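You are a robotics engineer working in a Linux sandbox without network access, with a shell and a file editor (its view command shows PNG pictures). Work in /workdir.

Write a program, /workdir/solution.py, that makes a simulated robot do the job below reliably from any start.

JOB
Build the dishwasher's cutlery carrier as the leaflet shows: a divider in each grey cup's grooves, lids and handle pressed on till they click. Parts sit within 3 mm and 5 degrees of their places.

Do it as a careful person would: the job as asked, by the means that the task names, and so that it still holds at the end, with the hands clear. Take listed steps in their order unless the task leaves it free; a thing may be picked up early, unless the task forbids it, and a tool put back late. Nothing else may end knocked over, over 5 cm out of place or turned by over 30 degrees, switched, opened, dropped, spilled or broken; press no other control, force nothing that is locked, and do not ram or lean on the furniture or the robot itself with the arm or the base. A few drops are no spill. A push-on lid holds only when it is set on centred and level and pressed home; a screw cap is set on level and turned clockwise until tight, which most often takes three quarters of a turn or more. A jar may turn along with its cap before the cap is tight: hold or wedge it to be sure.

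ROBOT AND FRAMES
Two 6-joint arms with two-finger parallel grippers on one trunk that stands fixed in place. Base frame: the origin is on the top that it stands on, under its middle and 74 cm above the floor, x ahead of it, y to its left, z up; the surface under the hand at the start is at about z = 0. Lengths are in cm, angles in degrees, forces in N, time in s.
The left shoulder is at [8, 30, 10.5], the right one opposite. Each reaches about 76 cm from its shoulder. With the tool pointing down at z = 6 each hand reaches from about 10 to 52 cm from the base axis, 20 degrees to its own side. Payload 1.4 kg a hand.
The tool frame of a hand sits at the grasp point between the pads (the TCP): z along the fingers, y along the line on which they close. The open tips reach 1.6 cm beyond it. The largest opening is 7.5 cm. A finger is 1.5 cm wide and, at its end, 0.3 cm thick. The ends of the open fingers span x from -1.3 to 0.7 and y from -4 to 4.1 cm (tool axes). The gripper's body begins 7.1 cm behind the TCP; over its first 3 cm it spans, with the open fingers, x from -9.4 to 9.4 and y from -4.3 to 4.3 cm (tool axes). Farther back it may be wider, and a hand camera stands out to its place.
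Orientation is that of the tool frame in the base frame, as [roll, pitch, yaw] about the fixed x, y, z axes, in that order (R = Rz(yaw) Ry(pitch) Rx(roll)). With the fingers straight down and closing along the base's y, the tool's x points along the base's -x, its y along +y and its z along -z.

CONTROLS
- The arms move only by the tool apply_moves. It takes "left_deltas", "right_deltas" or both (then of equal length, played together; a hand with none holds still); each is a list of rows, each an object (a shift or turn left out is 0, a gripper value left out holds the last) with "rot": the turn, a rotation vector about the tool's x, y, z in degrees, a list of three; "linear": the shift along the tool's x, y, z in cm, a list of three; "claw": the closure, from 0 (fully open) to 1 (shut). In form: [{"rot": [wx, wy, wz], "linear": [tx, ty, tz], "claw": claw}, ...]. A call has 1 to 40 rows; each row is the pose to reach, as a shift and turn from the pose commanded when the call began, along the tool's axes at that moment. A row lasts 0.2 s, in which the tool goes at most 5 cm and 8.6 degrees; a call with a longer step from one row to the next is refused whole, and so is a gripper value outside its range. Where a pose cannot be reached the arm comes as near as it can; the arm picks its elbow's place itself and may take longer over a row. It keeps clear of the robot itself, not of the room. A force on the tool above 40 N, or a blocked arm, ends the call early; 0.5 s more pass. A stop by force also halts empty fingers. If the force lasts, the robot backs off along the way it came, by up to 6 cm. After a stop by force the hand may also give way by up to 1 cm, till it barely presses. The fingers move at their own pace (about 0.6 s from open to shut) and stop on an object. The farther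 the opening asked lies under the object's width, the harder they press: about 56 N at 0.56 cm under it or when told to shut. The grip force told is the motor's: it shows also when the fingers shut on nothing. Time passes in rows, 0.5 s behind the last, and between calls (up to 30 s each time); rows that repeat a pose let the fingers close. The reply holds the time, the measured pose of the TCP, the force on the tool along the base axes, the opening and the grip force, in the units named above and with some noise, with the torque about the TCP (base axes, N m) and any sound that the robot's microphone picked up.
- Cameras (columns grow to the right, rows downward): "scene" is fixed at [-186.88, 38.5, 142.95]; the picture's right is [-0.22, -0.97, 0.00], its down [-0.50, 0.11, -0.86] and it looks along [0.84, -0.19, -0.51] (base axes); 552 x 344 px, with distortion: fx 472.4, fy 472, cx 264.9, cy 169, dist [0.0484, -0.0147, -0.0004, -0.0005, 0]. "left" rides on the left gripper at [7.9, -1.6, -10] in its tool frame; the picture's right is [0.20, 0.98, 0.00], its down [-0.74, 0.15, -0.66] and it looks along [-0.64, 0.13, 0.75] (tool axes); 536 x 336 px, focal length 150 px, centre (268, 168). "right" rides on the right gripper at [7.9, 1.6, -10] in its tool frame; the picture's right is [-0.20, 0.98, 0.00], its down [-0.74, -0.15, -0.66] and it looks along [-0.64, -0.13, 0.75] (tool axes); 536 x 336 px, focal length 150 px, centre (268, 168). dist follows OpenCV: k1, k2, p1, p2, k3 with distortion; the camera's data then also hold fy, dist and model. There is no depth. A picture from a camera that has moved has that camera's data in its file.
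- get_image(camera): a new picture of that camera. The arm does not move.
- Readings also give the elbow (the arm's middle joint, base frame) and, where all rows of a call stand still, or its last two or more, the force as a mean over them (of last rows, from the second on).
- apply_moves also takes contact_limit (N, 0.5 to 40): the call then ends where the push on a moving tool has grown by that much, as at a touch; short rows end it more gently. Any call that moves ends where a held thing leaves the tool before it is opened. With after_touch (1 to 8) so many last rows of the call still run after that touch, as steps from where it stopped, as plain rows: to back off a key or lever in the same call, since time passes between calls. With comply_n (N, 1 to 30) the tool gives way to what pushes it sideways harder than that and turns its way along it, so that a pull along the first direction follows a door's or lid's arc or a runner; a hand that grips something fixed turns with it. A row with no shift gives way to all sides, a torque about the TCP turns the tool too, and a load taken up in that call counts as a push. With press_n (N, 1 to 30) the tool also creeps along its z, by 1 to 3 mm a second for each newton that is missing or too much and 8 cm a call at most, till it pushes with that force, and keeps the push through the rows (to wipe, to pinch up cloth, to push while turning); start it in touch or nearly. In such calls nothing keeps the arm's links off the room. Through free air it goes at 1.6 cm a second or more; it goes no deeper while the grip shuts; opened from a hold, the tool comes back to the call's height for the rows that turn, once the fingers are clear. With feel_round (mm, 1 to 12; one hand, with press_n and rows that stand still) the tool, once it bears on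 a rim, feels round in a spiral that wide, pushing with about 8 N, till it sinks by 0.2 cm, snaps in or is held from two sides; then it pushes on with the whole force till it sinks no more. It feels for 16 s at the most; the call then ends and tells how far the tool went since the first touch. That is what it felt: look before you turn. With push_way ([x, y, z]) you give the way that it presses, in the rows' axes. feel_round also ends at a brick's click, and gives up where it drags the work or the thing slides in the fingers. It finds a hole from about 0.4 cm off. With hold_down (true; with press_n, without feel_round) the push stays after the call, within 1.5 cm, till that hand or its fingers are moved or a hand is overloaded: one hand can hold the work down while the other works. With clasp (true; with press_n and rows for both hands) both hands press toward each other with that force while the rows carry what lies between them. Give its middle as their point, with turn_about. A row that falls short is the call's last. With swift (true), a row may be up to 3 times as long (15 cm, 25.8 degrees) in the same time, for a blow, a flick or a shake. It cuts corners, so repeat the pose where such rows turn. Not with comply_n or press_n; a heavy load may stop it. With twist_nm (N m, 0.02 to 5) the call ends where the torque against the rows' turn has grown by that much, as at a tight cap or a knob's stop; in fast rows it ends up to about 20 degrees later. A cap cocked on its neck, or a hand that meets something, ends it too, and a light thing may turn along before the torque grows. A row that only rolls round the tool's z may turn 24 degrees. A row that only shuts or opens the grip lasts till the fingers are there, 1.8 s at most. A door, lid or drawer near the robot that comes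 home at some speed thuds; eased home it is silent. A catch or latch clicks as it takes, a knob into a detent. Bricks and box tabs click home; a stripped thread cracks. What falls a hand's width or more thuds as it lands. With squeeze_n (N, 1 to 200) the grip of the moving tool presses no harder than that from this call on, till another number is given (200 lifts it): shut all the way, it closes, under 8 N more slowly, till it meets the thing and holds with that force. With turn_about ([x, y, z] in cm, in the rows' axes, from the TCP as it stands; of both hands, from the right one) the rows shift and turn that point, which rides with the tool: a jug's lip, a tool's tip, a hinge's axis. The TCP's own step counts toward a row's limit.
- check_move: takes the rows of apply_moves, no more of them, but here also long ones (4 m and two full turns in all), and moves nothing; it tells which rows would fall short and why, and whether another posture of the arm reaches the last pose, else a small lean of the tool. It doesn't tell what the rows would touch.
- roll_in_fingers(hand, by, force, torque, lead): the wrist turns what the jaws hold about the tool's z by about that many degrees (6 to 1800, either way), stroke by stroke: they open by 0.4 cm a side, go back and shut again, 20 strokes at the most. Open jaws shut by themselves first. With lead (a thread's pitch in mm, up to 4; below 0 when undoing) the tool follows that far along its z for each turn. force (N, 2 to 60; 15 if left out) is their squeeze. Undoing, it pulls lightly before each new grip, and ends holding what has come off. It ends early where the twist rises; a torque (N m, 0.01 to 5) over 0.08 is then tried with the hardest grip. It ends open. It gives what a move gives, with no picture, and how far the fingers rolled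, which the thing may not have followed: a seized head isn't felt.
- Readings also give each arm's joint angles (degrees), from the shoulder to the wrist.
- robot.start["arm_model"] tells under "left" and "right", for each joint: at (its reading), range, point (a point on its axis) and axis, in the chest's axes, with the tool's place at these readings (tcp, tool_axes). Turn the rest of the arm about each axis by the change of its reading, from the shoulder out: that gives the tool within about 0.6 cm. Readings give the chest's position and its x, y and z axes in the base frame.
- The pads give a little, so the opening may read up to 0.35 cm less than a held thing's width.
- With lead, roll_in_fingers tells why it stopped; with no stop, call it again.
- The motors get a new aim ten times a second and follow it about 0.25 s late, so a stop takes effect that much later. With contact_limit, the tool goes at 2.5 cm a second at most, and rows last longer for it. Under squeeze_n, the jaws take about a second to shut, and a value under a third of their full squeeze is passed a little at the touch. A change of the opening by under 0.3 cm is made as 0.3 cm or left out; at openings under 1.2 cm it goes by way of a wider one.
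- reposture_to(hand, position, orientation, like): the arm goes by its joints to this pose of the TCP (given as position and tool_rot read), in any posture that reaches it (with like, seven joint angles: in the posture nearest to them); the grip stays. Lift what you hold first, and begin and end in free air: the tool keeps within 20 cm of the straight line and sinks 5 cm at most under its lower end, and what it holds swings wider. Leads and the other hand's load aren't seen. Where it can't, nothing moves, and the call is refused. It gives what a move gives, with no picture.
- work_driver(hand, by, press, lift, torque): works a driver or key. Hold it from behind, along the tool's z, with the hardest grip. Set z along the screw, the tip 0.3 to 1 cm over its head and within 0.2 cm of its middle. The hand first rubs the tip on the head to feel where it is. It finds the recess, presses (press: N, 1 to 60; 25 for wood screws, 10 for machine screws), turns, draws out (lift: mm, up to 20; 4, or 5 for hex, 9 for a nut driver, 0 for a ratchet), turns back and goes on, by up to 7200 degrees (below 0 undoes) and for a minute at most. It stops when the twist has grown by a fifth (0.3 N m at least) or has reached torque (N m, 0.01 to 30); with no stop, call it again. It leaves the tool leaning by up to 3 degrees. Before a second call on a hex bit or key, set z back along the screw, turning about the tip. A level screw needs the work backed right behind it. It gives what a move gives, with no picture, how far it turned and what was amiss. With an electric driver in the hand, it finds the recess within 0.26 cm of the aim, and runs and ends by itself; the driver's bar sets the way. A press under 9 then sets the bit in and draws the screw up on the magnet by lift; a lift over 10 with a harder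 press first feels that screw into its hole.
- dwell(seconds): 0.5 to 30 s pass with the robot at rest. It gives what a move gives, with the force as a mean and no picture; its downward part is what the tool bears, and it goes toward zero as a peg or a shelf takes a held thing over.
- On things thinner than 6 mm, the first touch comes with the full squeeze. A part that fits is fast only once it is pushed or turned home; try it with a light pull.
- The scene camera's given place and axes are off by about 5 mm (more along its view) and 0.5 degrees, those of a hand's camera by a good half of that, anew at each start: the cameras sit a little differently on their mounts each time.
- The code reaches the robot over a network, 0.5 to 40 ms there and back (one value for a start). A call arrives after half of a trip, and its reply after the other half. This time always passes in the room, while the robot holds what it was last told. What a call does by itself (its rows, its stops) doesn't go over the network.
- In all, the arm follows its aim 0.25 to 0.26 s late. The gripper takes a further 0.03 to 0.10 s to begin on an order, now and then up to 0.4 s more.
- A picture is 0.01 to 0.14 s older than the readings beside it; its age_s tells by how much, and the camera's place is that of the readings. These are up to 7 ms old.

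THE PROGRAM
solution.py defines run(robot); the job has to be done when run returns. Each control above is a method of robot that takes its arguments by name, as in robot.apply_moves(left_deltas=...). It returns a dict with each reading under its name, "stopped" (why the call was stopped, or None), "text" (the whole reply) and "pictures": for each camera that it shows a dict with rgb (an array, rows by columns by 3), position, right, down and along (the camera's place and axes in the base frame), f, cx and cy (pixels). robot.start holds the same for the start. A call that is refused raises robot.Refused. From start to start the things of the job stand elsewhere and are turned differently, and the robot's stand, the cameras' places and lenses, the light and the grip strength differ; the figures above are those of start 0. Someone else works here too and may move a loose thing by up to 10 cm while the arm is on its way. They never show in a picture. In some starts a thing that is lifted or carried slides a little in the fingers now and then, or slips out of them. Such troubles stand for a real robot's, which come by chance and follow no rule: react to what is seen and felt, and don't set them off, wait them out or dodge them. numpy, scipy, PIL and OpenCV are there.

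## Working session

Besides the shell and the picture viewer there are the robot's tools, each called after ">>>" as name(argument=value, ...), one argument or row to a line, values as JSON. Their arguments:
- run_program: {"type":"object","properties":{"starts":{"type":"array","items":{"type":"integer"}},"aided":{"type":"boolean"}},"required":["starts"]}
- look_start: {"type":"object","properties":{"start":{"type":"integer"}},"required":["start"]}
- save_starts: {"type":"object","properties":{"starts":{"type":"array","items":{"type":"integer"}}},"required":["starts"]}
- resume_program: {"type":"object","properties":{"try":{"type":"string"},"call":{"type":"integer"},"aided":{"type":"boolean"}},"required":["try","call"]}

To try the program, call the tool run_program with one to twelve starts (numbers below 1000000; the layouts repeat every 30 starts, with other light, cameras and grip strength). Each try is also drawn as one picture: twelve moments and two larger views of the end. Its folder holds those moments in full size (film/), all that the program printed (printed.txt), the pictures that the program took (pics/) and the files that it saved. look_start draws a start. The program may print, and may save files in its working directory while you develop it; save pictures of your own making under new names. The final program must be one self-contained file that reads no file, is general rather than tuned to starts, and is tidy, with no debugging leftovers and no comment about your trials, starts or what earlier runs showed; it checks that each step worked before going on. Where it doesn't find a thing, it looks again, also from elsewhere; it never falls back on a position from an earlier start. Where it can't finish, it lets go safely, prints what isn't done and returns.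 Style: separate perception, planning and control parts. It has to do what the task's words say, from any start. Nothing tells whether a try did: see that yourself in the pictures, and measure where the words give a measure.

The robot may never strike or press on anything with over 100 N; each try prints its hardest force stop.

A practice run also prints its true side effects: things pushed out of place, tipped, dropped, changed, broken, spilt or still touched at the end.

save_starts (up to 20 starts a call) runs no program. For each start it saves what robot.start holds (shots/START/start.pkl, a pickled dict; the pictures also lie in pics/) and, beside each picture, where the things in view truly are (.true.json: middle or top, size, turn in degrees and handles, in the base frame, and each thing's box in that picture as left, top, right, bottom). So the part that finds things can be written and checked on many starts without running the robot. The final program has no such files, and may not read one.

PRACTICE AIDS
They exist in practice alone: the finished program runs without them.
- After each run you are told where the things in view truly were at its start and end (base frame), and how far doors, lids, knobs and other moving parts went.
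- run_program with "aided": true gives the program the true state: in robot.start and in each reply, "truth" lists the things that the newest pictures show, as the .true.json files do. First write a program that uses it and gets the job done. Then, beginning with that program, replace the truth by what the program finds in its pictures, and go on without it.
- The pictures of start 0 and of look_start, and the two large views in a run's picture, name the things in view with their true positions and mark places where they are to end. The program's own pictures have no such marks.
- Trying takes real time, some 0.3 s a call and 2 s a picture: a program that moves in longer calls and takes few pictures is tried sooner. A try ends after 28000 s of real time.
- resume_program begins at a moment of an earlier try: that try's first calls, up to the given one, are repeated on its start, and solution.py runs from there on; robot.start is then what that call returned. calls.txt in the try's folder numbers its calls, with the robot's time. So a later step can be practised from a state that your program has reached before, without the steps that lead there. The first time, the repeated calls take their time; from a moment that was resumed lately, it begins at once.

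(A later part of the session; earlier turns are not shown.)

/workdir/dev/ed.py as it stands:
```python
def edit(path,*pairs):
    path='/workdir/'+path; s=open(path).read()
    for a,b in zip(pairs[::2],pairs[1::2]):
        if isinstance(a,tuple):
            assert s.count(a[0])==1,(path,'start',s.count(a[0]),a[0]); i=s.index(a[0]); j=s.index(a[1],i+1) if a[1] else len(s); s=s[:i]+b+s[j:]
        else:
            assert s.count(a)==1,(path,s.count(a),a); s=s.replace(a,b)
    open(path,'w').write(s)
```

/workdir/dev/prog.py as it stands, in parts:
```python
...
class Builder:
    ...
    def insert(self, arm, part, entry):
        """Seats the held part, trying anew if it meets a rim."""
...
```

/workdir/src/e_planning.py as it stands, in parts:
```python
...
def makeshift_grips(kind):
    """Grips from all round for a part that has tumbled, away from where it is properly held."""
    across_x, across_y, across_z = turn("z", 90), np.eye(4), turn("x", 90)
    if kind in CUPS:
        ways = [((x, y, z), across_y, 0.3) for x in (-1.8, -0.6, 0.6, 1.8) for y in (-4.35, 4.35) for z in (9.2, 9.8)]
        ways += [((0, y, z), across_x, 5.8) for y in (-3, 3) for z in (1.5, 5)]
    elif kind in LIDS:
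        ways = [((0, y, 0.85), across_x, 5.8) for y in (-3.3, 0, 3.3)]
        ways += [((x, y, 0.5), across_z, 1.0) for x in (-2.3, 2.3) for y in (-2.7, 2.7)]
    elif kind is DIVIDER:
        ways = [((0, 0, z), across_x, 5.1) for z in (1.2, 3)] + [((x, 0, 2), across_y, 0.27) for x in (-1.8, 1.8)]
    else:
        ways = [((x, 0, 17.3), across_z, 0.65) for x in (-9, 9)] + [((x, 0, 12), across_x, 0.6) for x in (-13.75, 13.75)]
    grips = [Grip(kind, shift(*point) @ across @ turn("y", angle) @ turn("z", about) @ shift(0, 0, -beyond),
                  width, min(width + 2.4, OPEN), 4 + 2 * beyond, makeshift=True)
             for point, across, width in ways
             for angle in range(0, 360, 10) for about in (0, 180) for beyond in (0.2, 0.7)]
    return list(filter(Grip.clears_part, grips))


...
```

```bash
cd /workdir; cat dev/t_rescue.py dev/drops.py dev/harness.py dev/dr.sh
```

```text
from harness import *
import glob,re
class T: pass
def ck(s,kind):
    n=[l.split()[1] for l in open(f'/workdir/runs/015_start{s}/trace.txt') if l.startswith('CHECKPOINT') and kind in l][0]
    b=load_checkpoint(f'/workdir/runs/015_start{s}/ck_{n}.pkl',T())
    for p in b.world.stock: p.tumbled=False; p.last_place=None
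    return b
def lying(kind,face,rng,room):
    for _ in range(500):
        P=on_table(rng.uniform(14,42),rng.uniform(-35,12),rng.uniform(0,360))@face@shift(*-kind.middle)
        P[2,3]-=carry(P,kind.boxes.reshape(-1,3))[:,2].min()
        if room.gaps(carry(P,kind.dots)[None])[0]>0.3: return P
if __name__=='__main__':
  rng=np.random.default_rng(0)
  for name,faces in eval(sys.argv[1]):
    for face in faces:
        res=[]; t0=time.process_time()
        for s in (35,36,38,43,45,46,51,55):
            b=ck(s,name); w=b.world; seat=b.next_seat()
            for h in w.hands.values(): h.assume(parked_joints(h.sign))
            part=[p for p in w.stock if p.kind is seat.kind and all(p is not o.part for o in b.seats)][0]
            for k in range(2):
                P=lying(part.kind,turn(*face),rng,Room(w,w.hands['left'],[part]))
                if P is None: continue
                part.lay(P); st=b.step_up(part,seat,0); txt=''
                if st.place: res.append('D' if st.place.entry else 'R'); continue
                for hop in range(4):
                    if st.cost==np.inf: txt+='!'; break
                    txt+=st.hand.side[0]+('m' if st.grip.makeshift else 's')
                    part.put(st.hand,inverse(st.grip.pose),np.eye(6)*1e-4); st.hand.grip=st.grip
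                    st=b.step_with(part,seat)
                    if st.cost<np.inf and st.hand is part.parent: txt+='D' if st.place.entry and st.place.entry.seat is seat else 'P'; break
                res.append(txt)
        print(name,face,' '.join(res),'%.1fs'%((time.process_time()-t0)/len(res)),flush=True)
"""practice only: lets a carried part go on purpose, to exercise the recovery"""
from harness import *
ARMED=[]   # (kind, fraction)
def install():
    play0=Arm.play
    def play(s,postures,opening=None,**o):
        part=s.world.load(s.hand)
        if part and ARMED and ARMED[0][0] is part.kind and len(postures)>8 and opening is None and not o:
            k=max(1,int(ARMED.pop(0)[1]*len(postures))); postures=list(postures)
            out('DROP',part.kind.name,k,len(postures))
            apply0=s.robot.apply_moves
            def apply(**kw):
                rows=kw[s.side+'_deltas']; del rows[k+4:]; rows[min(k,len(rows))-1]['claw']=float(max(0,1-(s.hand.opening+.7)/7.5))
                apply0(**kw); return apply0(**{s.side+'_deltas':[{'claw':1.0}]})
            class R:
                Refused=s.robot.Refused; apply_moves=staticmethod(apply)
            real=s.robot; s.robot=R
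            try: return play0(s,postures[:k+4])
            finally: s.robot=real
        return play0(s,postures,opening,**o)
    Arm.play=play
def tip_out(b,arm,part,axis,rng):
    """carries the held part over a free spot, tilts it and lets go"""
    w=b.world; room=Room(w,arm.hand,other_at=parked_joints(-arm.hand.sign)); dots=np.r_[finger_dots(arm.hand.opening+1.5),carry(part.local(),part.kind.dots)]
    spots=Mover(w,part).spots(count=3)
    for k in range(3000):
        spot=spots[rng.integers(len(spots))].pose if spots and k<1500 else on_table(rng.uniform(20,40),rng.uniform(-30,10),rng.uniform(0,360))
        lo,hi=(100,150) if part.kind in LIDS and k<1200 else (50,90)
        P=spot@turn(axis,rng.choice([-1,1])*rng.uniform(lo,hi))@shift(*-part.kind.middle); P[2,3]+=rng.uniform(1,6+k/200)-carry(P,part.kind.dots)[:,2].min()
        j=arm.hand.joints_for(P@inverse(part.local()))
        if joint_room(j)>5 and room.clearance(j[None],dots)[0]>1:
            try: arm.travel(j)
            except Setback: continue
            out('TIP OUT',part.kind.name,P[:3,3],P[2,2]); arm.play([arm.aim]*5,min(arm.hand.opening+1.5,7.5)); return
    out('no tip-out pose')
def show_truth(part,tag):
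    t,c=truth_of(part,TRUTH); out('  TRUTH',tag,part.kind.name,t and (t['centre'],t['tilt']),'model',c,'%.0f'%np.degrees(np.arccos(np.clip(part.pose()[2,2],-1,1))))
def quick(robot):
    rng=np.random.default_rng(startno()); b=Builder(robot); b.survey(); w=b.world; seat0=b.next_seat()
    order=[(DIVIDER,'x'),(BLUE_LID,'x'),(HANDLE,'x'),(GREY_CUP,'y')]; k=startno()%4
    for kind,axis in order[k:]+order[:k]:
        m=min([Mover(w,p) for p in w.all(kind)],key=lambda m:m.taking.min()); part=m.part; hand,grip=m.options[m.taking.argmin()]
        seat=b.racks.get(part) or (seat0 if kind is GREY_CUP else Seat(kind,w.all(GREEN_CUP)[0],shift(0,0,9.3),.7,spread(.03,.03,.02,.2,.2,.4)))
        try: arm=b.use(hand); b.take(arm,part,grip); tip_out(b,arm,part,axis,rng)
        except Setback as e: out('SETBACK',e)
        b.setbacks=1
        for _ in range(7):
            try:
                if part.parent in b.arms:
                    if kind is not GREY_CUP and not part.parent.grip.makeshift: step=b.put_away(part); step=step if step.cost<np.inf else b.step_with(part,seat)
                    else: step=b.step_with(part,seat)
                else:
                    if not part.found: b.seek(part,seat); show_truth(part,'found')
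                    if not part.tumbled: out('UPRIGHT'); break
                    step=choose_step(w,[part],seat,0) if kind is not BLUE_LID else Step()
                    if step.cost==np.inf: step=choose_rescue(w,part,.7*b.setbacks)
                if step.cost==np.inf: out('NO WAY'); break
                if part.parent in b.arms and step.hand is not part.parent: b.hand_over(step)
                else: b.carry_out(step)
                if part.parent not in b.arms: out('RECOVERED',kind.name); show_truth(part,'end'); break
            except Setback as e: out('SETBACK',e); b.setbacks+=1
        if part.parent in b.arms: b.let_go(b.arms[part.parent],part)
    b.leave()
def job(plan):
    """the real job, with drops: plan = [(kind, 'x' | 'y' | fraction of the way)]"""
    def run(robot):
        install(); rng=np.random.default_rng(startno()); insert0=Builder.insert; todo=list(plan)
        def insert(b,arm,part,entry):
            if todo and todo[0][0] is part.kind:
                how=todo.pop(0)[1]
                if isinstance(how,str): tip_out(b,arm,part,how,rng)
                else: ARMED[:]=[(part.kind,how)]
            return insert0(b,arm,part,entry)
        Builder.insert=insert; prog.run(robot)
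    return run
"""development harness: logs every call, can seed the world from the truth, checkpoints for resume"""
from util import *
import prog, json, traceback
from layouts import things
class Tap:
    def __init__(s,robot): s.r=robot; s.start=robot.start; s.Refused=robot.Refused; s.n=0; s.t=robot.start.get('t',0); s.last=None; s.truth=robot.start.get('truth')
    def __getattr__(s,name):
        f=getattr(s.r,name)
        def g(**kw):
            s.n+=1; rep=f(**kw); s.last=rep
            if 't' in rep: s.t=rep['t']
            if 'truth' in rep and rep['truth']:
                s.truth=rep['truth']
                for t in tlist(s.truth):
                    TRUTH[:]=[o for o in TRUTH if not (o['name']==t['name'] and np.linalg.norm(np.subtract(o['centre'],t['centre']))<3)]+[t]
            if name!='get_image':
                side='left' if 'left_deltas' in kw else 'right'
                extra=[l for l in rep['text'].split('\n') if not l.startswith(('t:','left_','right_','chest')) and 'joints allow' not in l]
                rows=kw.get(side+'_deltas',[])
                if CFG.get('calls'): out(f"   #{s.n} t={s.t:.1f} {side[0]} rows={len(rows)}",{k:v for k,v in kw.items() if 'deltas' not in k},np.array(rep[side+'_position']),'F',np.array(rep[side+'_wrist_force']),'w',rep[side+'_grip_width'],' | '.join(extra)[:300])
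                LOG.append(dict(kind='move',n=s.n,kw=kw,rep={k:v for k,v in rep.items() if k!='pictures'}))
            return rep
        return g
TRUTH=[]; LOG=[]; CFG={}; FILE=[None]
def out(*a):
    if FILE[0] is None: FILE[0]=open('trace.txt','w')
    print(*[('%.2f'%x if isinstance(x,float) else x) for x in a],file=FILE[0],flush=True)
def flush(): save()
def startno(): return int(os.getcwd().split('start')[-1].split('_')[0])
def tlist(truth): return truth['things'] if isinstance(truth,dict) else (truth or [])
def truth_of(part,truth):
    c=carry(part.pose(),((part.kind.fine.low+part.kind.fine.high)/2)[None])[0]
    T=[t for t in tlist(truth) if KIND.get(t['name']) is part.kind]
    if not T: return None,c
    t=min(T,key=lambda t:np.linalg.norm(t['centre']-c)); return t,c
def pname(p): return p.kind.name.replace(' ','_')+str([q for q in p.world.stock if q.kind is p.kind].index(p))
def snapshot(w): return dict(state=w.state.copy(),cov=np.float32(w.covariance),joints={k:(h.joints,h.opening) for k,h in w.hands.items()},
    parts=[(p.kind.name,p.slot,None if p.parent is None else p.parent.side if isinstance(p.parent,Hand) else w.stock.index(p.parent),p.anchor,p.slack,p.found) for p in w.stock])
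KINDS={k.name:k for k in vars(prog).values() if isinstance(k,Kind)}
def restore(d):
    w=World()
    for name,slot,par,anchor,slack,*f in d['parts']:
        p=Part(w,KINDS[name]); p.slot,p.anchor,p.slack,p.found=slot,anchor,slack,f[0] if f else True; w.stock.append(p)
    for p,e in zip(w.stock,d['parts']): p.parent=None if e[2] is None else w.hands[e[2]] if isinstance(e[2],str) else w.stock[e[2]]
    w.state=d['state'].copy(); w.covariance=np.float64(d['cov'])+1e-10*np.eye(len(w.state))
    for k,h in w.hands.items(): h.joints,h.opening=d['joints'][k]
    return w
def patch(tap):
    pic0=Arm.picture; track0=World.track
    def picture(s):
        p=pic0(s); k=sum(e['kind']=='pic' for e in LOG); p.k=k
        LOG.append(dict(kind='pic',k=k,n=tap.n,t=tap.t,h=s.side,pic={a:b for a,b in tap.last['pictures'][s.side].items() if a!='rgb'},truth=tap.last.get('truth'),before=snapshot(s.world),tag=''))
        return p
    def track(s,hand,pic,wanted=(),**kw):
        T0=hand.pose(); A0={p:(p.anchor,p.local()) for p in s.stock}; fits=track0(s,hand,pic,wanted,**kw)
        for p in s.stock:
            if p.anchor is not A0[p][0]: out('  SLIP',pname(p),to_twist(inverse(A0[p][1])@p.local())*[1,1,1,57,57,57])
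        e=[e for e in LOG if e['kind']=='pic'][pic.k]; e['after']=snapshot(s); e['after']['cov']=None; e['wanted']=[s.stock.index(p) for p in wanted]
        txt=''
        for p in wanted:
            if p not in fits: continue
            f=fits[p]; txt+=f" {pname(p)}:{f.score:.2f}/{f.size:.0f}/{f.share:.2f}{'' if f.good() else ' BAD'}{' SHIFTED' if getattr(f,'shifted',0) else ''}"
            t,c=truth_of(p,e['truth'])
            if t and CFG.get('err',1): txt+=f" e={c-t['centre']} {((heading(p.pose())-t['yaw']+90)%180-90):.1f} tilt {np.degrees(np.arccos(min(1,p.pose()[2,2]))):.1f}/{t['tilt']}"
        out(f"  pic{pic.k} #{tap.n} t={tap.t:.1f} {hand.side[0]} jump %.2f %.2f"%gap(T0,hand.pose()),txt,'others',' '.join('%.2f'%f.score+(f'!{pname(p)}/{f.size:.0f}/{f.share:.1f}' if f.score<.36 and f.size>40 and f.share>.5 else '') for p,f in fits.items() if p not in wanted))
        return fits
    Arm.picture=picture; World.track=track
    find0=prog.find
    def find(w,pics,root,*a,**k):
        t0=time.process_time(); ok=find0(w,pics,root,*a,**k); t,c=truth_of(root,TRUTH) if ok else (None,None)
        out('  find',pname(root),ok,len(pics),'pics',['%.2f'%r[0] for r in w.log],root.pose()[:2,3],'%.0f'%heading(root.pose()),'err',(c-t['centre'])[:2] if t else '-','%.0fs'%(time.process_time()-t0)); return ok
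    prog.find=find
    adv0=Builder.advance
    def advance(b):
        seat=b.next_seat() if b.frame.found else None
        if seat and seat.kind.name in CFG.get('ck',()) and seat.kind.name not in CFG.setdefault('done',[]): CFG['done'].append(seat.kind.name); checkpoint(b,tap,seat.kind.name)
        return adv0(b)
    Builder.advance=advance
    Builder.note=lambda s,*a: out(f'[{tap.t:.1f} #{tap.n}]',*a)
class Pk(pickle.Pickler):
    def persistent_id(s,o): return ('kind',o.name) if isinstance(o,Kind) else ('tap',) if isinstance(o,Tap) else None
def checkpoint(b,tap,tag=''):
    with open(f'ck_{tap.n}.pkl','wb') as f: Pk(f).dump(b)
    out('CHECKPOINT',tap.n,tag)
def load_checkpoint(path,tap):
    u=pickle.Unpickler(open(path,'rb')); u.persistent_load=lambda i: KINDS[i[1]] if i[0]=='kind' else tap
    return u.load()
def seed(w,s,noise=.3):
    rng=np.random.default_rng(0)
    for t in things(s%30):
        if t['name'] in KIND and t['name']!='divider': w.add(KIND[t['name']],None,tpose(t)@on_table(*rng.normal(0,noise,2),rng.normal(0,3*noise)),spread(.4,.4,.02,.05,.05,2),LOOSE)
    D=[t for t in things(s%30) if t['name']=='divider']
    if not w.all(DIVIDER_STAND): w.add(DIVIDER_STAND,None,on_table(*np.mean([t['centre'][:2] for t in D],0),D[0]['yaw']),spread(.4,.4,.02,.05,.05,2),LOOSE)
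    for k in (-1,0,1): w.add(DIVIDER,w.all(DIVIDER_STAND)[0],shift(k*DIVIDER_PITCH,0,STAND_FLOOR),spread(.08,.05,.02,1,.3,.5))
    if not w.all(HANDLE_STAND): w.add(HANDLE_STAND,None,shift(0,0,-1.2)@w.all(HANDLE)[0].pose(),spread(.4,.4,.02,.05,.05,2),LOOSE)
    w.all(HANDLE)[0].put(w.all(HANDLE_STAND)[0],shift(0,0,STAND_FLOOR),spread(.1,.1,.02,1,.1,.4))
def save():
    pickle.dump(LOG,open('log.pkl','wb'))
def guarded(f,robot):
    tap=Tap(robot); patch(tap); t0=time.time()
    try: f(tap)
    except Exception: out(traceback.format_exc()); print(traceback.format_exc()[-600:])
    finally: save(); print('calls',tap.n,'sim',tap.t,'real %.0f cpu %.0f'%(time.time()-t0,time.process_time()))
grep -vE "^   #|^  pic|level|width|lowered" /workdir/runs/$1/trace.txt | awk '!/find .* 16 pics/ || NR>9' | cut -c1-${2:-170} | sed -E 's/, ?/ /g; s/ +/ /g; s/'"'"'//g'
```

```bash
cd /workdir; cp -r src dev/src_v7; python3 - <<'E'
import sys; sys.path.insert(0,'dev')
from ed import edit
edit('src/e_planning.py','for x in (-1.8, -0.6, 0.6, 1.8) for y in (-4.35, 4.35) for z in (9.2, 9.8)]','for x in (-0.6, 0, 0.6) for y in (-4.35, 4.35) for z in (9.6, 10)]')
E
python3 dev/build.py; cd dev; time python3 t_rescue.py "[('grey cup',[('y',90),('x',90)])]"; cd ..; grep -n "# dev\|self.note\|\.note(" src/*.py
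```

```text
grey cup ('y', 90) ! lmP ! ! ! ! ! ! ! ! ! ! rmP ! ! lmP 3.0s
grey cup ('x', 90) rmlsD rmlsD rmlsD rmlsD rmlsD lmrsD rmlsD rmlsD lmrsD rmlsD lmrmlsD rmP rmlsD lmrsD lmrsD rmlsD 13.3s
src/d_search.py:142:        self.detail = score, self.merit(pose[None])[0], inside, outside  # dev
src/d_search.py:239:    world.log = places  # dev
src/g_job.py:130:            self.note("width", arm.hand.opening)
src/g_job.py:174:        self.note("hand over", part.kind.name, step.hand.side, step.cost, step.grip.makeshift, step.grip.pose[:3, 3], step.place.pose[:3, 3])
src/g_job.py:203:            self.note("level", entry.height(poses[-1]), entry.height(part.pose()), to_twist(inverse(entry.seat.pose() @ entry.flip) @ part.pose()) * [1, 1, 1, 57, 57, 57])
src/g_job.py:228:                    self.note("lowered", entry.height(part.pose()))
src/g_job.py:231:                self.note("attempt failed")
src/g_job.py:244:        self.note(part.kind.name, step.hand.side, "cost", step.cost, step.grip.pose[:3, 3], place and (place.entry.corner if place.entry else place.pose[:2, 3]))
src/g_job.py:262:        self.note("push home", part.kind.name, seat.rise(), step.cost)
src/g_job.py:277:        self.note("haul", part.kind.name, step.hand.side, step.cost, step.place.pose[:2, 3])
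src/g_job.py:385:                self.note("SETBACK", repr(setback))
real	4m23.827s
user	4m21.863s
sys	0m0.542s
```

```bash
cd /workdir; cat src/c_perception.py
```

```text
# ======================================================================================
# Perception
# ======================================================================================

class Picture:
    """A hand camera's picture, prepared for measuring edges and colours."""

    def __init__(self, shot, hand):
        rgb = shot["rgb"].astype(np.float32)
        self.height, self.width = rgb.shape[:2]
        self.focal, self.centre = shot["f"], np.array([shot["cx"], shot["cy"]]) - 0.5
        self.tone = cv2.GaussianBlur(np.log(rgb + 20), (0, 0), 0.6)
        self.rgb, self.hand, self.joints, self.opening = rgb, hand, hand.joints, hand.opening
        slopes = np.hypot(*np.gradient(self.tone.mean(2)))
        self.contrast = np.clip(0.2 * np.percentile(slopes, 97), 0.035, 0.06)

    def blind(self):
        """Marks the pixels that the camera's own hand takes up."""
        mask = np.zeros((self.height, self.width), np.uint8)
        housing = np.array([[73, 168], [-47, 168], [-87, 128], [-117, 83], [-104, 56], [108, 56], [103, 108]])
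        cv2.fillPoly(mask, [np.int32(housing * [-self.hand.sign, 1] + self.centre + 0.5)], 1)
        for corners in finger_corners(self.opening):
            for piece in (corners[:8], corners[4:]):
                pixels = np.int32(np.round(self.project(carry(inverse(self.hand.mount()), piece))))
                cv2.fillConvexPoly(mask, cv2.convexHull(pixels), 1)
        return cv2.dilate(mask, np.ones((5, 5), np.uint8))

    def to_camera(self):
        return inverse(self.hand.camera_at(self.joints))

    def size_of(self, kind, pose):
        """How large a thing at this pose in the camera shows."""
        points = carry(pose, kind.plain.points[::8])
        return np.sum(self.shows(points) / np.maximum(np.linalg.norm(points, axis=1), 15) ** 2)

    def project(self, points):
        return self.focal * points[..., :2] / np.maximum(points[..., 2:], 0.5) + self.centre

    def shows(self, points):
        """Whether points (in the camera's axes) fall into the free part of the picture."""
        pixels = self.project(points)
        inside = (points[..., 2] > 1.5) & (pixels > 2).all(-1) & (pixels < [self.width - 3, self.height - 3]).all(-1)
        return inside & (self.lookup(self.blind, pixels) == 0)

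    def lookup(self, layer, pixels):
        columns = np.clip(pixels[..., 0] + 0.5, 0, self.width - 1).astype(int)
        rows = np.clip(pixels[..., 1] + 0.5, 0, self.height - 1).astype(int)
        return layer[rows, columns]

    def hues(self):
        """Each pixel's class of colour; the hand's dark grey housing gives the white balance."""
        housing = self.rgb[-28:-4, self.width // 2 - 18:self.width // 2 + 18].mean((0, 1))
        tone = np.log(cv2.GaussianBlur(self.rgb, (0, 0), 0.7) + 5) - np.log(housing + 5)
        chroma = tone[..., [0, 2]] - tone[..., [1]]
        classes = {WOOD: (0.2, -0.22), GREY: (0, 0), GREEN: (-0.7, -0.06), BLUE: (-0.4, 0.4)}
        return np.argmin([np.sum((chroma - np.float32(classes[hue])) ** 2, -1) for hue in sorted(classes)], 0)

    def directions(self):
        """For each pixel and eight directions, how well an edge nearby runs that way."""
        grey = self.tone.mean(2, keepdims=True)
        vivid = grey + 2 * (self.tone - grey)
        dx, dy = (cv2.Sobel(vivid, -1, *order, scale=1 / 8) for order in ((1, 0), (0, 1)))
        xx, yy, xy = (np.mean(product, 2) for product in (dx * dx, dy * dy, dx * dy))
        strength, across = (xx + yy) / (xx + yy + 0.05 ** 2), np.arctan2(2 * xy, xx - yy)
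        layers = np.dstack([strength * np.maximum(-np.cos(across - k * np.pi / 4), 0) ** 3 for k in range(8)])
        layers = cv2.GaussianBlur(cv2.dilate(np.float32(layers), np.ones((3, 3))), (0, 0), 1.0)
        return layers - 0.5 * cv2.blur(layers, (15, 15))

    def runs_along(self, points, ahead):
        """How well an edge runs from each point (in the camera's axes) toward the one ahead of it."""
        pixels = self.project(points)
        run = self.project(ahead) - pixels
        direction = np.round(np.arctan2(run[..., 1:], run[..., :1]) * 8 / np.pi).astype(int) % 8
        return np.take_along_axis(self.lookup(self.directions, pixels), direction, -1)[..., 0]

    def edges_across(self, pixels, normals, reach):
        """Scans across each pixel in half-pixel steps: the edges' offsets and strengths (0 to 1)."""
        steps = np.arange(-reach - 1, reach + 1.1, 0.5, dtype=np.float32)
        line = np.float32(pixels)[:, None] + steps[:, None] * np.float32(normals)[:, None]
        sideways = np.float32(normals[:, None, ::-1] * [1, -1])
        profile = sum(cv2.remap(self.tone, line + k * sideways, None, cv2.INTER_LINEAR,
                                borderMode=cv2.BORDER_REPLICATE) for k in (-1, 0, 1)) / 3
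        red, green, blue = np.moveaxis(profile[:, 2:] - profile[:, :-2], -1, 0)
        grey = (red + green + blue) / 3
        slope = np.sqrt(grey ** 2 + 4 * ((red - grey) ** 2 + (green - grey) ** 2 + (blue - grey) ** 2))
        before, here, after = slope[:, :-2], slope[:, 1:-1], slope[:, 2:]
        peak = (here >= after) & (here > before)
        offsets = steps[2:-2] + 0.25 * peak * (before - after) / np.minimum(before - 2 * here + after, -1e-6)
        return offsets, peak * here ** 2 / (here ** 2 + self.contrast ** 2)


class Edges:
    """Points on a thing's edges, in its own axes, that a picture should show."""

    def __init__(self, picture, points, along):
        self.picture, self.points, self.along = picture, points, along
        self.share, self.clarity = 1.0, np.ones(len(points))

    @classmethod
    def in_view(cls, picture, solid, pose, screens=(), most=600):
        """The solid's edges that neither it nor the screens (solid, pose in the camera) hide."""
        eye = inverse(pose)[:3, 3]
        facing = ((eye - solid.points) * solid.outward > 0).sum(1)
        index = np.nonzero(np.where(solid.convex, facing > 0, facing == 2))[0]
        lifted = solid.points + 0.02 * solid.outward
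        index = index[~solid.hides(eye, lifted[index])]
        unscreened = max(len(index), 1)
        index = index[picture.shows(carry(pose, solid.points[index]))]
        for other, other_pose in screens:
            camera = inverse(other_pose)
            index = index[~other.hides(camera[:3, 3], carry(camera @ pose, lifted[index]))]
        tally = np.cumsum(solid.salience[index])
        chosen = index[np.diff(np.floor(tally * min(most / max(tally.max(initial=0), 1), 1)), prepend=0) > 0]
        edges = cls(picture, solid.points[chosen], solid.along[chosen])
        edges.share = len(index) / unscreened
        if len(index):
            edges.discount_crowded(pose, solid.points[index], solid.along[index])
        return edges

    def discount_crowded(self, pose, points, along):
        """Trusts an edge less where a parallel one runs too near for the picture to tell them apart."""
        pixels, normals, _, _ = self.linearise(pose)
        apart = np.float32(self.picture.project(carry(pose, points)))[None] - np.float32(pixels)[:, None]
        across = np.abs(apart[..., 0] * normals[:, :1] + apart[..., 1] * normals[:, 1:])
        lengthwise = np.abs(apart[..., 0] * normals[:, 1:] - apart[..., 1] * normals[:, :1])
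        rival = (across > 0.4) & (lengthwise < 2.5) & (self.along @ along.T > 0.5)
        self.clarity = np.clip((np.where(rival, across, 9).min(1) / 2.5) ** 2, 0.15, 1)

    def linearise(self, pose):
        """Pixels, normals, the pixels' shift along these per twist of the thing, and weights."""
        points, along = carry(pose, self.points), self.along @ pose[:3, :3].T
        depth = np.maximum(points[:, 2:], 1.0)
        tangents = along[:, :2] * depth - points[:, :2] * along[:, 2:]
        lengths = np.linalg.norm(tangents, axis=1, keepdims=True) + 1e-9
        normals = tangents[:, ::-1] * [-1, 1] / lengths
        scale = self.picture.focal / depth
        gradient = np.c_[normals, -(normals * points[:, :2] / depth).sum(1)] * scale @ pose[:3, :3]
        weights = np.minimum(0.15 * lengths * scale / depth, 1)[:, 0] * self.clarity
        return self.picture.project(points), normals, np.c_[gradient, np.cross(self.points, gradient)], weights

    def doubt(self, pose, covariance):
        """How many pixels the edges may be off."""
        _, _, jacobian, weights = self.linearise(pose)
        return np.sqrt(np.average((jacobian @ covariance * jacobian).sum(1), weights=weights))

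    def match(self, poses):
        """A quick score for each of many poses."""
        points, ahead = (carry(np.float32(poses), np.float32(self.points + k * self.along)) for k in (0, 0.2))
        return np.mean(self.picture.runs_along(points, ahead) * self.picture.shows(points), 1)

    def search(self, pose, twist, covariance, scale, rng):
        """The best of many twists that move the edges by about `scale` pixels."""
        pixels, normals, jacobian, weights = self.linearise(pose @ from_twist(twist))
        prior = np.linalg.inv(covariance)
        narrowed = np.linalg.inv(prior + jacobian.T * weights @ jacobian / (weights.sum() * scale ** 2))
        trials = rng.standard_normal((700, 6)) @ np.linalg.cholesky(narrowed).T * 1.3
        trials[0] = 0
        reach, width = np.ceil(3 * scale), max(0.8, scale / 3)
        _, strengths = self.picture.edges_across(pixels, normals, reach)
        table = np.zeros_like(strengths)
        for k in range(-int(4 * width), int(4 * width) + 1):
            np.maximum(table, np.roll(strengths, k, 1) * np.float32(np.exp(-(k / width) ** 2 / 8)), out=table)
        table[:, [0, -1]] = 0.2
        columns = np.clip(2 * (np.float32(trials) @ np.float32(jacobian.T) + reach) + 0.5, 0, table.shape[1] - 1)
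        scores = table[np.arange(len(table)), columns.astype(np.int32)] @ weights / weights.sum()
        trials += twist
        return trials[np.argmax(scores - 0.004 * (trials @ prior * trials).sum(1))]

    def refine(self, pose, twist, covariance):
        """Draws the edges onto the nearest ones in the picture: twist, its information and a score."""
        prior = np.linalg.inv(covariance)
        for width in (1.5, 1.2, 1.0, 0.8, 0.8):
            pixels, normals, jacobian, weights = self.linearise(pose @ from_twist(twist))
            offsets, strengths = self.picture.edges_across(pixels, normals, np.ceil(2.5 * width))
            strengths = strengths * np.exp(-0.5 * (offsets / width) ** 2)
            best = np.arange(len(pixels)), strengths.argmax(1)
            independent = 30 / (30 + weights.sum())
            weighted = jacobian.T * weights * strengths[best] * independent / (0.5 * width) ** 2
            information = weighted @ jacobian
            twist = twist + np.linalg.solve(information + prior, weighted @ offsets[best] - prior @ twist)
        return twist, information, np.average(strengths[best], weights=weights)


class Fit:
    """Where a picture shows a thing that was expected at `pose` in the camera, give or take `covariance`."""

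    def __init__(self, picture, kind, pose, covariance, screens, rng):
        self.score = self.size = self.doubt = 0.0
        edges, twist = Edges.in_view(picture, kind.plain, pose, screens, 250), np.zeros(6)
        self.share = edges.share
        if len(edges.points) < 15:
            return
        self.doubt = edges.doubt(pose, covariance)
        scale = min(1.5 * self.doubt, 14)
        while scale > 4:
            twist = edges.search(pose, twist, covariance, scale, rng)
            scale /= 2
        edges = Edges.in_view(picture, kind.fine, pose @ from_twist(twist), screens)
        if len(edges.points) < 15:
            return
        while scale > 1.2:
            twist = edges.search(pose, twist, covariance, scale, rng)
            scale /= 2
        twist, information, self.score = edges.refine(pose, twist, covariance)
        trust = np.linalg.inv(np.eye(6) + information @ kind.roughness)
        self.information, self.pull = trust @ information, trust @ np.linalg.solve(covariance, twist)
        self.pose = pose @ from_twist(twist)
        self.size = edges.linearise(self.pose)[3].sum()

    def good(self):
        """A strong match, the stronger where it could have caught the wrong edges."""
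        return self.size > 25 and self.score > (0.45 if self.share > 0.55 or self.doubt < 2.5 else 0.62)


def mean_score(fits):
    return sum(fit.size * fit.score for fit in fits) / (sum(fit.size for fit in fits) + 1)


class Hand:
    """What is known of one arm: its readings, and by how much the true hand lies off them."""

    BASE, OFFSET, SAG, PLAY, TOOL, MOUNT = (slice(k, k + 6) for k in range(0, 36, 6))
    PLAY_COVARIANCE = np.diag([0.15, 0.15, 0.2, 0.25, 0.3, 0.3]) ** 2

    def __init__(self, world, side):
        self.world, self.side, self.sign = world, side, SIDES[side]
        mean = np.zeros(36)
        mean[self.BASE] = 0, 0, -0.3, 0, np.radians(-1.1), 0
        mean[self.SAG] = 0, 0.07, 0.07, 0.5, 0.15, 0
        self.slot = world.extend(mean, block_diag(
            spread(0.8, 0.3, 0.4, 0.3, 0.5, 0.3), np.diag([0.5, 0.6, 1, 1, 1.3, 2]) ** 2,
            np.diag([0.01, 0.04, 0.1, 0.2, 0.2, 0.01]) ** 2, self.PLAY_COVARIANCE,
            spread(0.25, 0.25, 0.3, 0.3, 0.3, 0.3), spread(0.15, 0.16, 0.25, 0.2, 0.2, 0.2)))
        self.joints, self.opening, self.grip = np.zeros(6), OPEN, None

    def read(self, reply):
        tool = shift(*reply[self.side + "_position"])
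        tool[:3, :3] = Rotation.from_euler("xyz", reply[self.side + "_tool_rot"], degrees=True).as_matrix()
        joints, finer = np.delete(reply[self.side + "_joint angles"], 2), solve_joints(self.sign, tool)
        if np.all(np.abs(finer - joints) < 1):
            joints = finer
        self.assume(joints)
        self.opening = reply[self.side + "_grip_width"]

    def assume(self, joints):
        """Takes the arm to stand at these readings; the joints' play is forgotten as far as they differ."""
        moved = np.abs(joints - self.joints)
        kept = np.exp(-(moved + 0.3 * moved.max()) / 25)
        self.world.fade(self.slot[self.PLAY], kept, self.PLAY_COVARIANCE * (1 - kept ** 2))
        self.joints = joints

    def frames(self, joints):
        """The true frames of links and tool at these joint readings."""
        errors = self.world.state[self.slot]
        sag = errors[self.SAG] * gravity_torques(self.sign, link_frames(self.sign, joints))
        base = arm_base(self.sign) @ from_twist(errors[self.BASE]) @ inverse(arm_base(self.sign))
        frames = [base @ f for f in link_frames(self.sign, joints + errors[self.OFFSET] + errors[self.PLAY] + sag)]
        frames[-1] = frames[-1] @ from_twist(errors[self.TOOL])
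        return frames

    def joints_for(self, tool):
        """The joint readings at which the tool truly has this pose (or array of poses)."""
        joints = wanted = solve_joints(self.sign, tool)
        for _ in range(3):
            joints = joints + wanted - solve_joints(self.sign, self.frames(joints)[-1])
        return joints

    def pose(self):
        return self.frames(self.joints)[-1]

    def mount(self):
        return camera_mount(self.sign) @ from_twist(self.world.state[self.slot[self.MOUNT]])

    def camera_at(self, joints):
        return self.frames(joints)[-1] @ self.mount()

    def camera(self):
        return self.camera_at(self.joints)

    def locate(self):
        """The tool's pose, and its twist in the base frame per change of the world's state."""
        frames = self.frames(self.joints)
        per_degree = np.radians(joint_axes(self.sign, frames))
        torques = gravity_torques(self.sign, frames)
        jacobian = np.zeros((6, len(self.world.state)))
        jacobian[:, self.slot[:self.MOUNT.start]] = np.hstack([
            adjoint(arm_base(self.sign)), per_degree, per_degree * torques, per_degree, adjoint(frames[-1])])
        return frames[-1], jacobian

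    def locate_camera(self):
        tool, jacobian = self.locate()
        camera = tool @ self.mount()
        jacobian[:, self.slot[self.MOUNT]] = adjoint(camera)
        return camera, jacobian


class Part:
    """A thing whose pose is tracked: on the table, in a hand or seated in another part."""

    def __init__(self, world, kind):
        self.world, self.kind = world, kind
        self.found, self.tumbled, self.last_place = False, False, None
        self.slot = world.extend(np.zeros(6), np.eye(6))
        self.parent, self.anchor, self.slack = None, np.eye(4), np.zeros((6, 6))

    def put(self, parent, pose, covariance, slack=None):
        """Sets the pose anew, in the axes of the parent (None for the table).

        The slack tells how the part may shift unnoticed; it is the covariance if left out.
        """
        self.parent, self.anchor, self.slack = parent, pose, covariance if slack is None else slack
        self.world.fade(self.slot, np.zeros(6), covariance)
        self.found = True

    def lay(self, pose, sigma=0.3):
        """Sets the pose anew as one of rest: standing on the table, or lying anyhow."""
        self.tumbled = not np.allclose(pose[2], self.kind.rest[2], atol=0.02)
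        if not self.tumbled:
            level = inverse(pose) @ shift(*pose[:2, 3], 0)
            self.put(None, pose, spread(sigma, sigma, 0.01, 0.03, 0.03, min(10 * sigma, 30), about=level),
                     spread(0.3, 0.3, 0.002, 0.01, 0.01, 3, about=level))
        else:
            loose = spread(1, 1, 1, 10, 10, 10, about=shift(*self.kind.middle))
            self.put(None, pose, sigma ** 2 * loose, 0.07 * loose)

    def lose(self):
        """Keeps the part's place only as a hint where to look for it."""
        self.last_place = carry(self.pose(), self.kind.middle[None])[0]
        self.put(None, self.pose(), np.eye(6))
        self.found = False

    def root(self):
        """The part at the bottom of the assembly that this one is in."""
        return self.parent.root() if isinstance(self.parent, Part) else self

    def members(self):
        return [part for part in self.world.stock if part.root() is self]

    def loosen(self, covariance):
        self.world.fade(self.slot, np.ones(6), covariance)

    def slips(self, count):
        """Random motions of the part in its own axes, well beyond its slack; in a seat, it can only rise."""
        twists = self.world.rng.multivariate_normal(np.zeros(6), 9 * self.slack, count, method="eigh")
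        if isinstance(self.parent, Part):
            twists[:, 2] = np.abs(twists[:, 2])
        return np.linalg.matrix_power(np.array([from_twist(twist / 8) for twist in twists]), 8)

    def local(self):
        return self.anchor @ from_twist(self.world.state[self.slot])

    def pose(self):
        return self.local() if self.parent is None else self.parent.pose() @ self.local()

    def locate(self):
        pose, jacobian = np.eye(4), np.zeros((6, len(self.world.state)))
        if self.parent is not None:
            pose, jacobian = self.parent.locate()
        pose = pose @ self.local()
        jacobian[:, self.slot] = adjoint(pose)
        return pose, jacobian


class World:
    """A Kalman filter over both arms' errors and the poses of all things found."""

    def __init__(self):
        self.state, self.covariance = np.zeros(0), np.zeros((0, 0))
        self.rng = np.random.default_rng(0)
        self.hands = {side: Hand(self, side) for side in SIDES}
        self.stock = []

    @property
    def parts(self):
        """The things whose place is known."""
        return [part for part in self.stock if part.root().found]

    def missing(self):
        return [part for part in self.stock if part.root() is part and not part.found]

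    def extend(self, mean, covariance):
        self.state, self.covariance = np.r_[self.state, mean], block_diag(self.covariance, covariance)
        return np.arange(len(self.state))[-len(mean):]

    def fade(self, slot, kept, covariance):
        self.state[slot] *= kept
        self.covariance[slot] *= kept[:, None]
        self.covariance[:, slot] *= kept
        self.covariance[np.ix_(slot, slot)] += covariance

    def add(self, kind):
        self.stock.append(Part(self, kind))
        return self.stock[-1]

    def all(self, kind):
        return [part for part in self.parts if part.kind is kind]

    def other(self, hand):
        return next(other for other in self.hands.values() if other is not hand)

    def load(self, hand):
        """The part in that hand, if any."""
        return next((part for part in self.parts if part.parent is hand), None)

    def seen_from(self, hand, thing):
        """A thing's pose in the hand's camera, and its own twist per change of the state."""
        camera, camera_jacobian = hand.locate_camera()
        pose, jacobian = thing.locate()
        return inverse(camera) @ pose, adjoint(inverse(pose)) @ (jacobian - camera_jacobian)

    def absorb(self, hand, thing, measured, information, pull):
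        """Corrects the state by a fit: the thing's pose in the camera, and which way the edges still pull it."""
        start = self.state.copy()
        for _ in range(2):
            pose, jacobian = self.seen_from(hand, thing)
            cross = self.covariance @ jacobian.T
            gain = cross @ np.linalg.inv(np.eye(6) + information @ jacobian @ cross)
            miss = to_twist(inverse(pose) @ measured) + jacobian @ (self.state - start)
            self.state = start + gain @ (pull + information @ miss)
        self.covariance -= gain @ information @ cross.T
        self.covariance = (self.covariance + self.covariance.T) / 2

    def measure_mount(self, hand, picture):
        """Finds how the camera sits on the open hand from the hand's outline."""
        lines = HAND_OUTLINE * [1, -hand.sign, 1]
        points = np.concatenate([np.linspace(a, b, 21)[1::2] for a, b in lines])
        along = np.repeat(lines[:, 1] - lines[:, 0], 10, 0)
        edges = Edges(picture, points, along / np.linalg.norm(along, axis=1, keepdims=True))
        pose, jacobian = self.seen_from(hand, hand)
        covariance, twist = jacobian @ self.covariance @ jacobian.T, np.zeros(6)
        for scale in (6, 3, 1.5):
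            twist = edges.search(pose, twist, covariance, scale, self.rng)
        twist, information, score = edges.refine(pose, twist, covariance)
        if score > 0.45:
            self.absorb(hand, hand, pose @ from_twist(twist), information, np.linalg.solve(covariance, twist))

    @contextlib.contextmanager
    def as_in(self, picture):
        """Takes the arm to stand, for a while, as it did when it took an earlier picture."""
        now = picture.hand.joints
        picture.hand.assume(picture.joints)
        yield picture.hand
        picture.hand.assume(now)

    @contextlib.contextmanager
    def on_trial(self, missing):
        """Undoes what is learnt while a missing thing is tried at some place."""
        before = self.state.copy(), self.covariance.copy()
        yield
        (self.state, self.covariance), missing.found = before, False

    def poses_in(self, hand):
        """Each known thing's pose in the hand's camera."""
        camera = inverse(hand.camera())
        return {part: camera @ part.pose() for part in self.parts}

    def screens(self, hand, part):
        """The shapes that may hide a part from the hand's camera, with their poses in it."""
        gripper = GRIPPER, inverse(hand.camera()) @ self.other(hand).pose() @ shift(-1, 0, 0)
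        return [(other.kind.plain, pose) for other, pose in self.poses_in(hand).items() if other is not part] + [gripper]

    def largest_first(self, hand, picture):
        poses = self.poses_in(hand)
        return sorted(poses, key=lambda part: -picture.size_of(part.kind, poses[part]))

    def fit(self, hand, picture, part):
        """Fits one part where it is expected, and takes a good fit in."""
        pose, jacobian = self.seen_from(hand, part)
        fit = Fit(picture, part.kind, pose, jacobian @ self.covariance @ jacobian.T, self.screens(hand, part), self.rng)
        if fit.good():
            self.absorb(hand, part, fit.pose, fit.information, fit.pull)
        return fit

    def likely_slips(self, hand, picture, link, part):
        """The wide motions of a link that bring one of its parts best onto the picture's edges."""
        pose, own, slips = self.seen_from(hand, part)[0], inverse(link.pose()) @ part.pose(), link.slips(2500)
        edges = Edges.in_view(picture, part.kind.plain, pose, self.screens(hand, part), 100)
        return slips[np.argsort(-edges.match(pose @ inverse(own) @ slips @ own))[:3]] if len(edges.points) else []

    def follow(self, hand, picture, link, parts, widely=False):
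        """Fits the parts that move with a link: as expected or, if that suits them all clearly better, shifted.

        A seated link can only be found to stand proud of its seat.
        """
        def moment():
            return self.state.copy(), self.covariance.copy(), link.anchor

        def outcome(handicap):
            fits = {part: self.fit(hand, picture, part) for part in parts}
            rating = mean_score(fits.values()) - handicap
            possible = link.root() is link or link.pose()[2, 3] > height + PROUD
            shown = link.parent is hand or any(fit.good() for fit in fits.values())
            if not handicap or possible and shown and rating > 0.42:
                outcomes.append((rating, fits, moment()))
            self.state, self.covariance, link.anchor = start[0].copy(), start[1].copy(), start[2]

        start, height, outcomes = moment(), link.pose()[2, 3], []
        outcome(0)
        plain_to_see = [part for part, fit in outcomes[0][1].items() if fit.share > 0.25]
        if plain_to_see and widely:
            for slip in self.likely_slips(hand, picture, link, plain_to_see[0]):
                link.put(link.parent, link.local() @ slip, link.slack / 2, link.slack)
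                outcome(0.08 if link.parent is hand else 0.12)
        elif plain_to_see and outcomes[0][0] < 0.7:
            link.loosen(link.slack)
            outcome(0.05)
        _, fits, (self.state, self.covariance, link.anchor) = max(outcomes, key=lambda result: result[0])
        return fits

    def track(self, hand, picture, wanted=(), most=6):
        """Fits the wanted things and those that show best, what the other hand holds last, and returns their fits."""
        order = [part for rank, part in enumerate(self.largest_first(hand, picture)) if rank < most or part in wanted]
        order.sort(key=lambda part: part.parent is self.other(hand))
        assemblies, fits = {}, {}
        for part in order:
            assemblies.setdefault(part.root(), []).append(part)
        for root, parts in assemblies.items():
            fits.update(self.follow(hand, picture, root, parts))
        for part in order:
            if fits[part].size > 40 and (part in wanted or part.root() is not part and fits[part].share > 0.5):
                for link, parts in {part.root(): assemblies.pop(part.root(), []), part: [part]}.items():
                    if parts and mean_score([fits[member] for member in parts]) < 0.55:
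                        fits.update(self.follow(hand, picture, link, parts, widely=True))
        return fits
```

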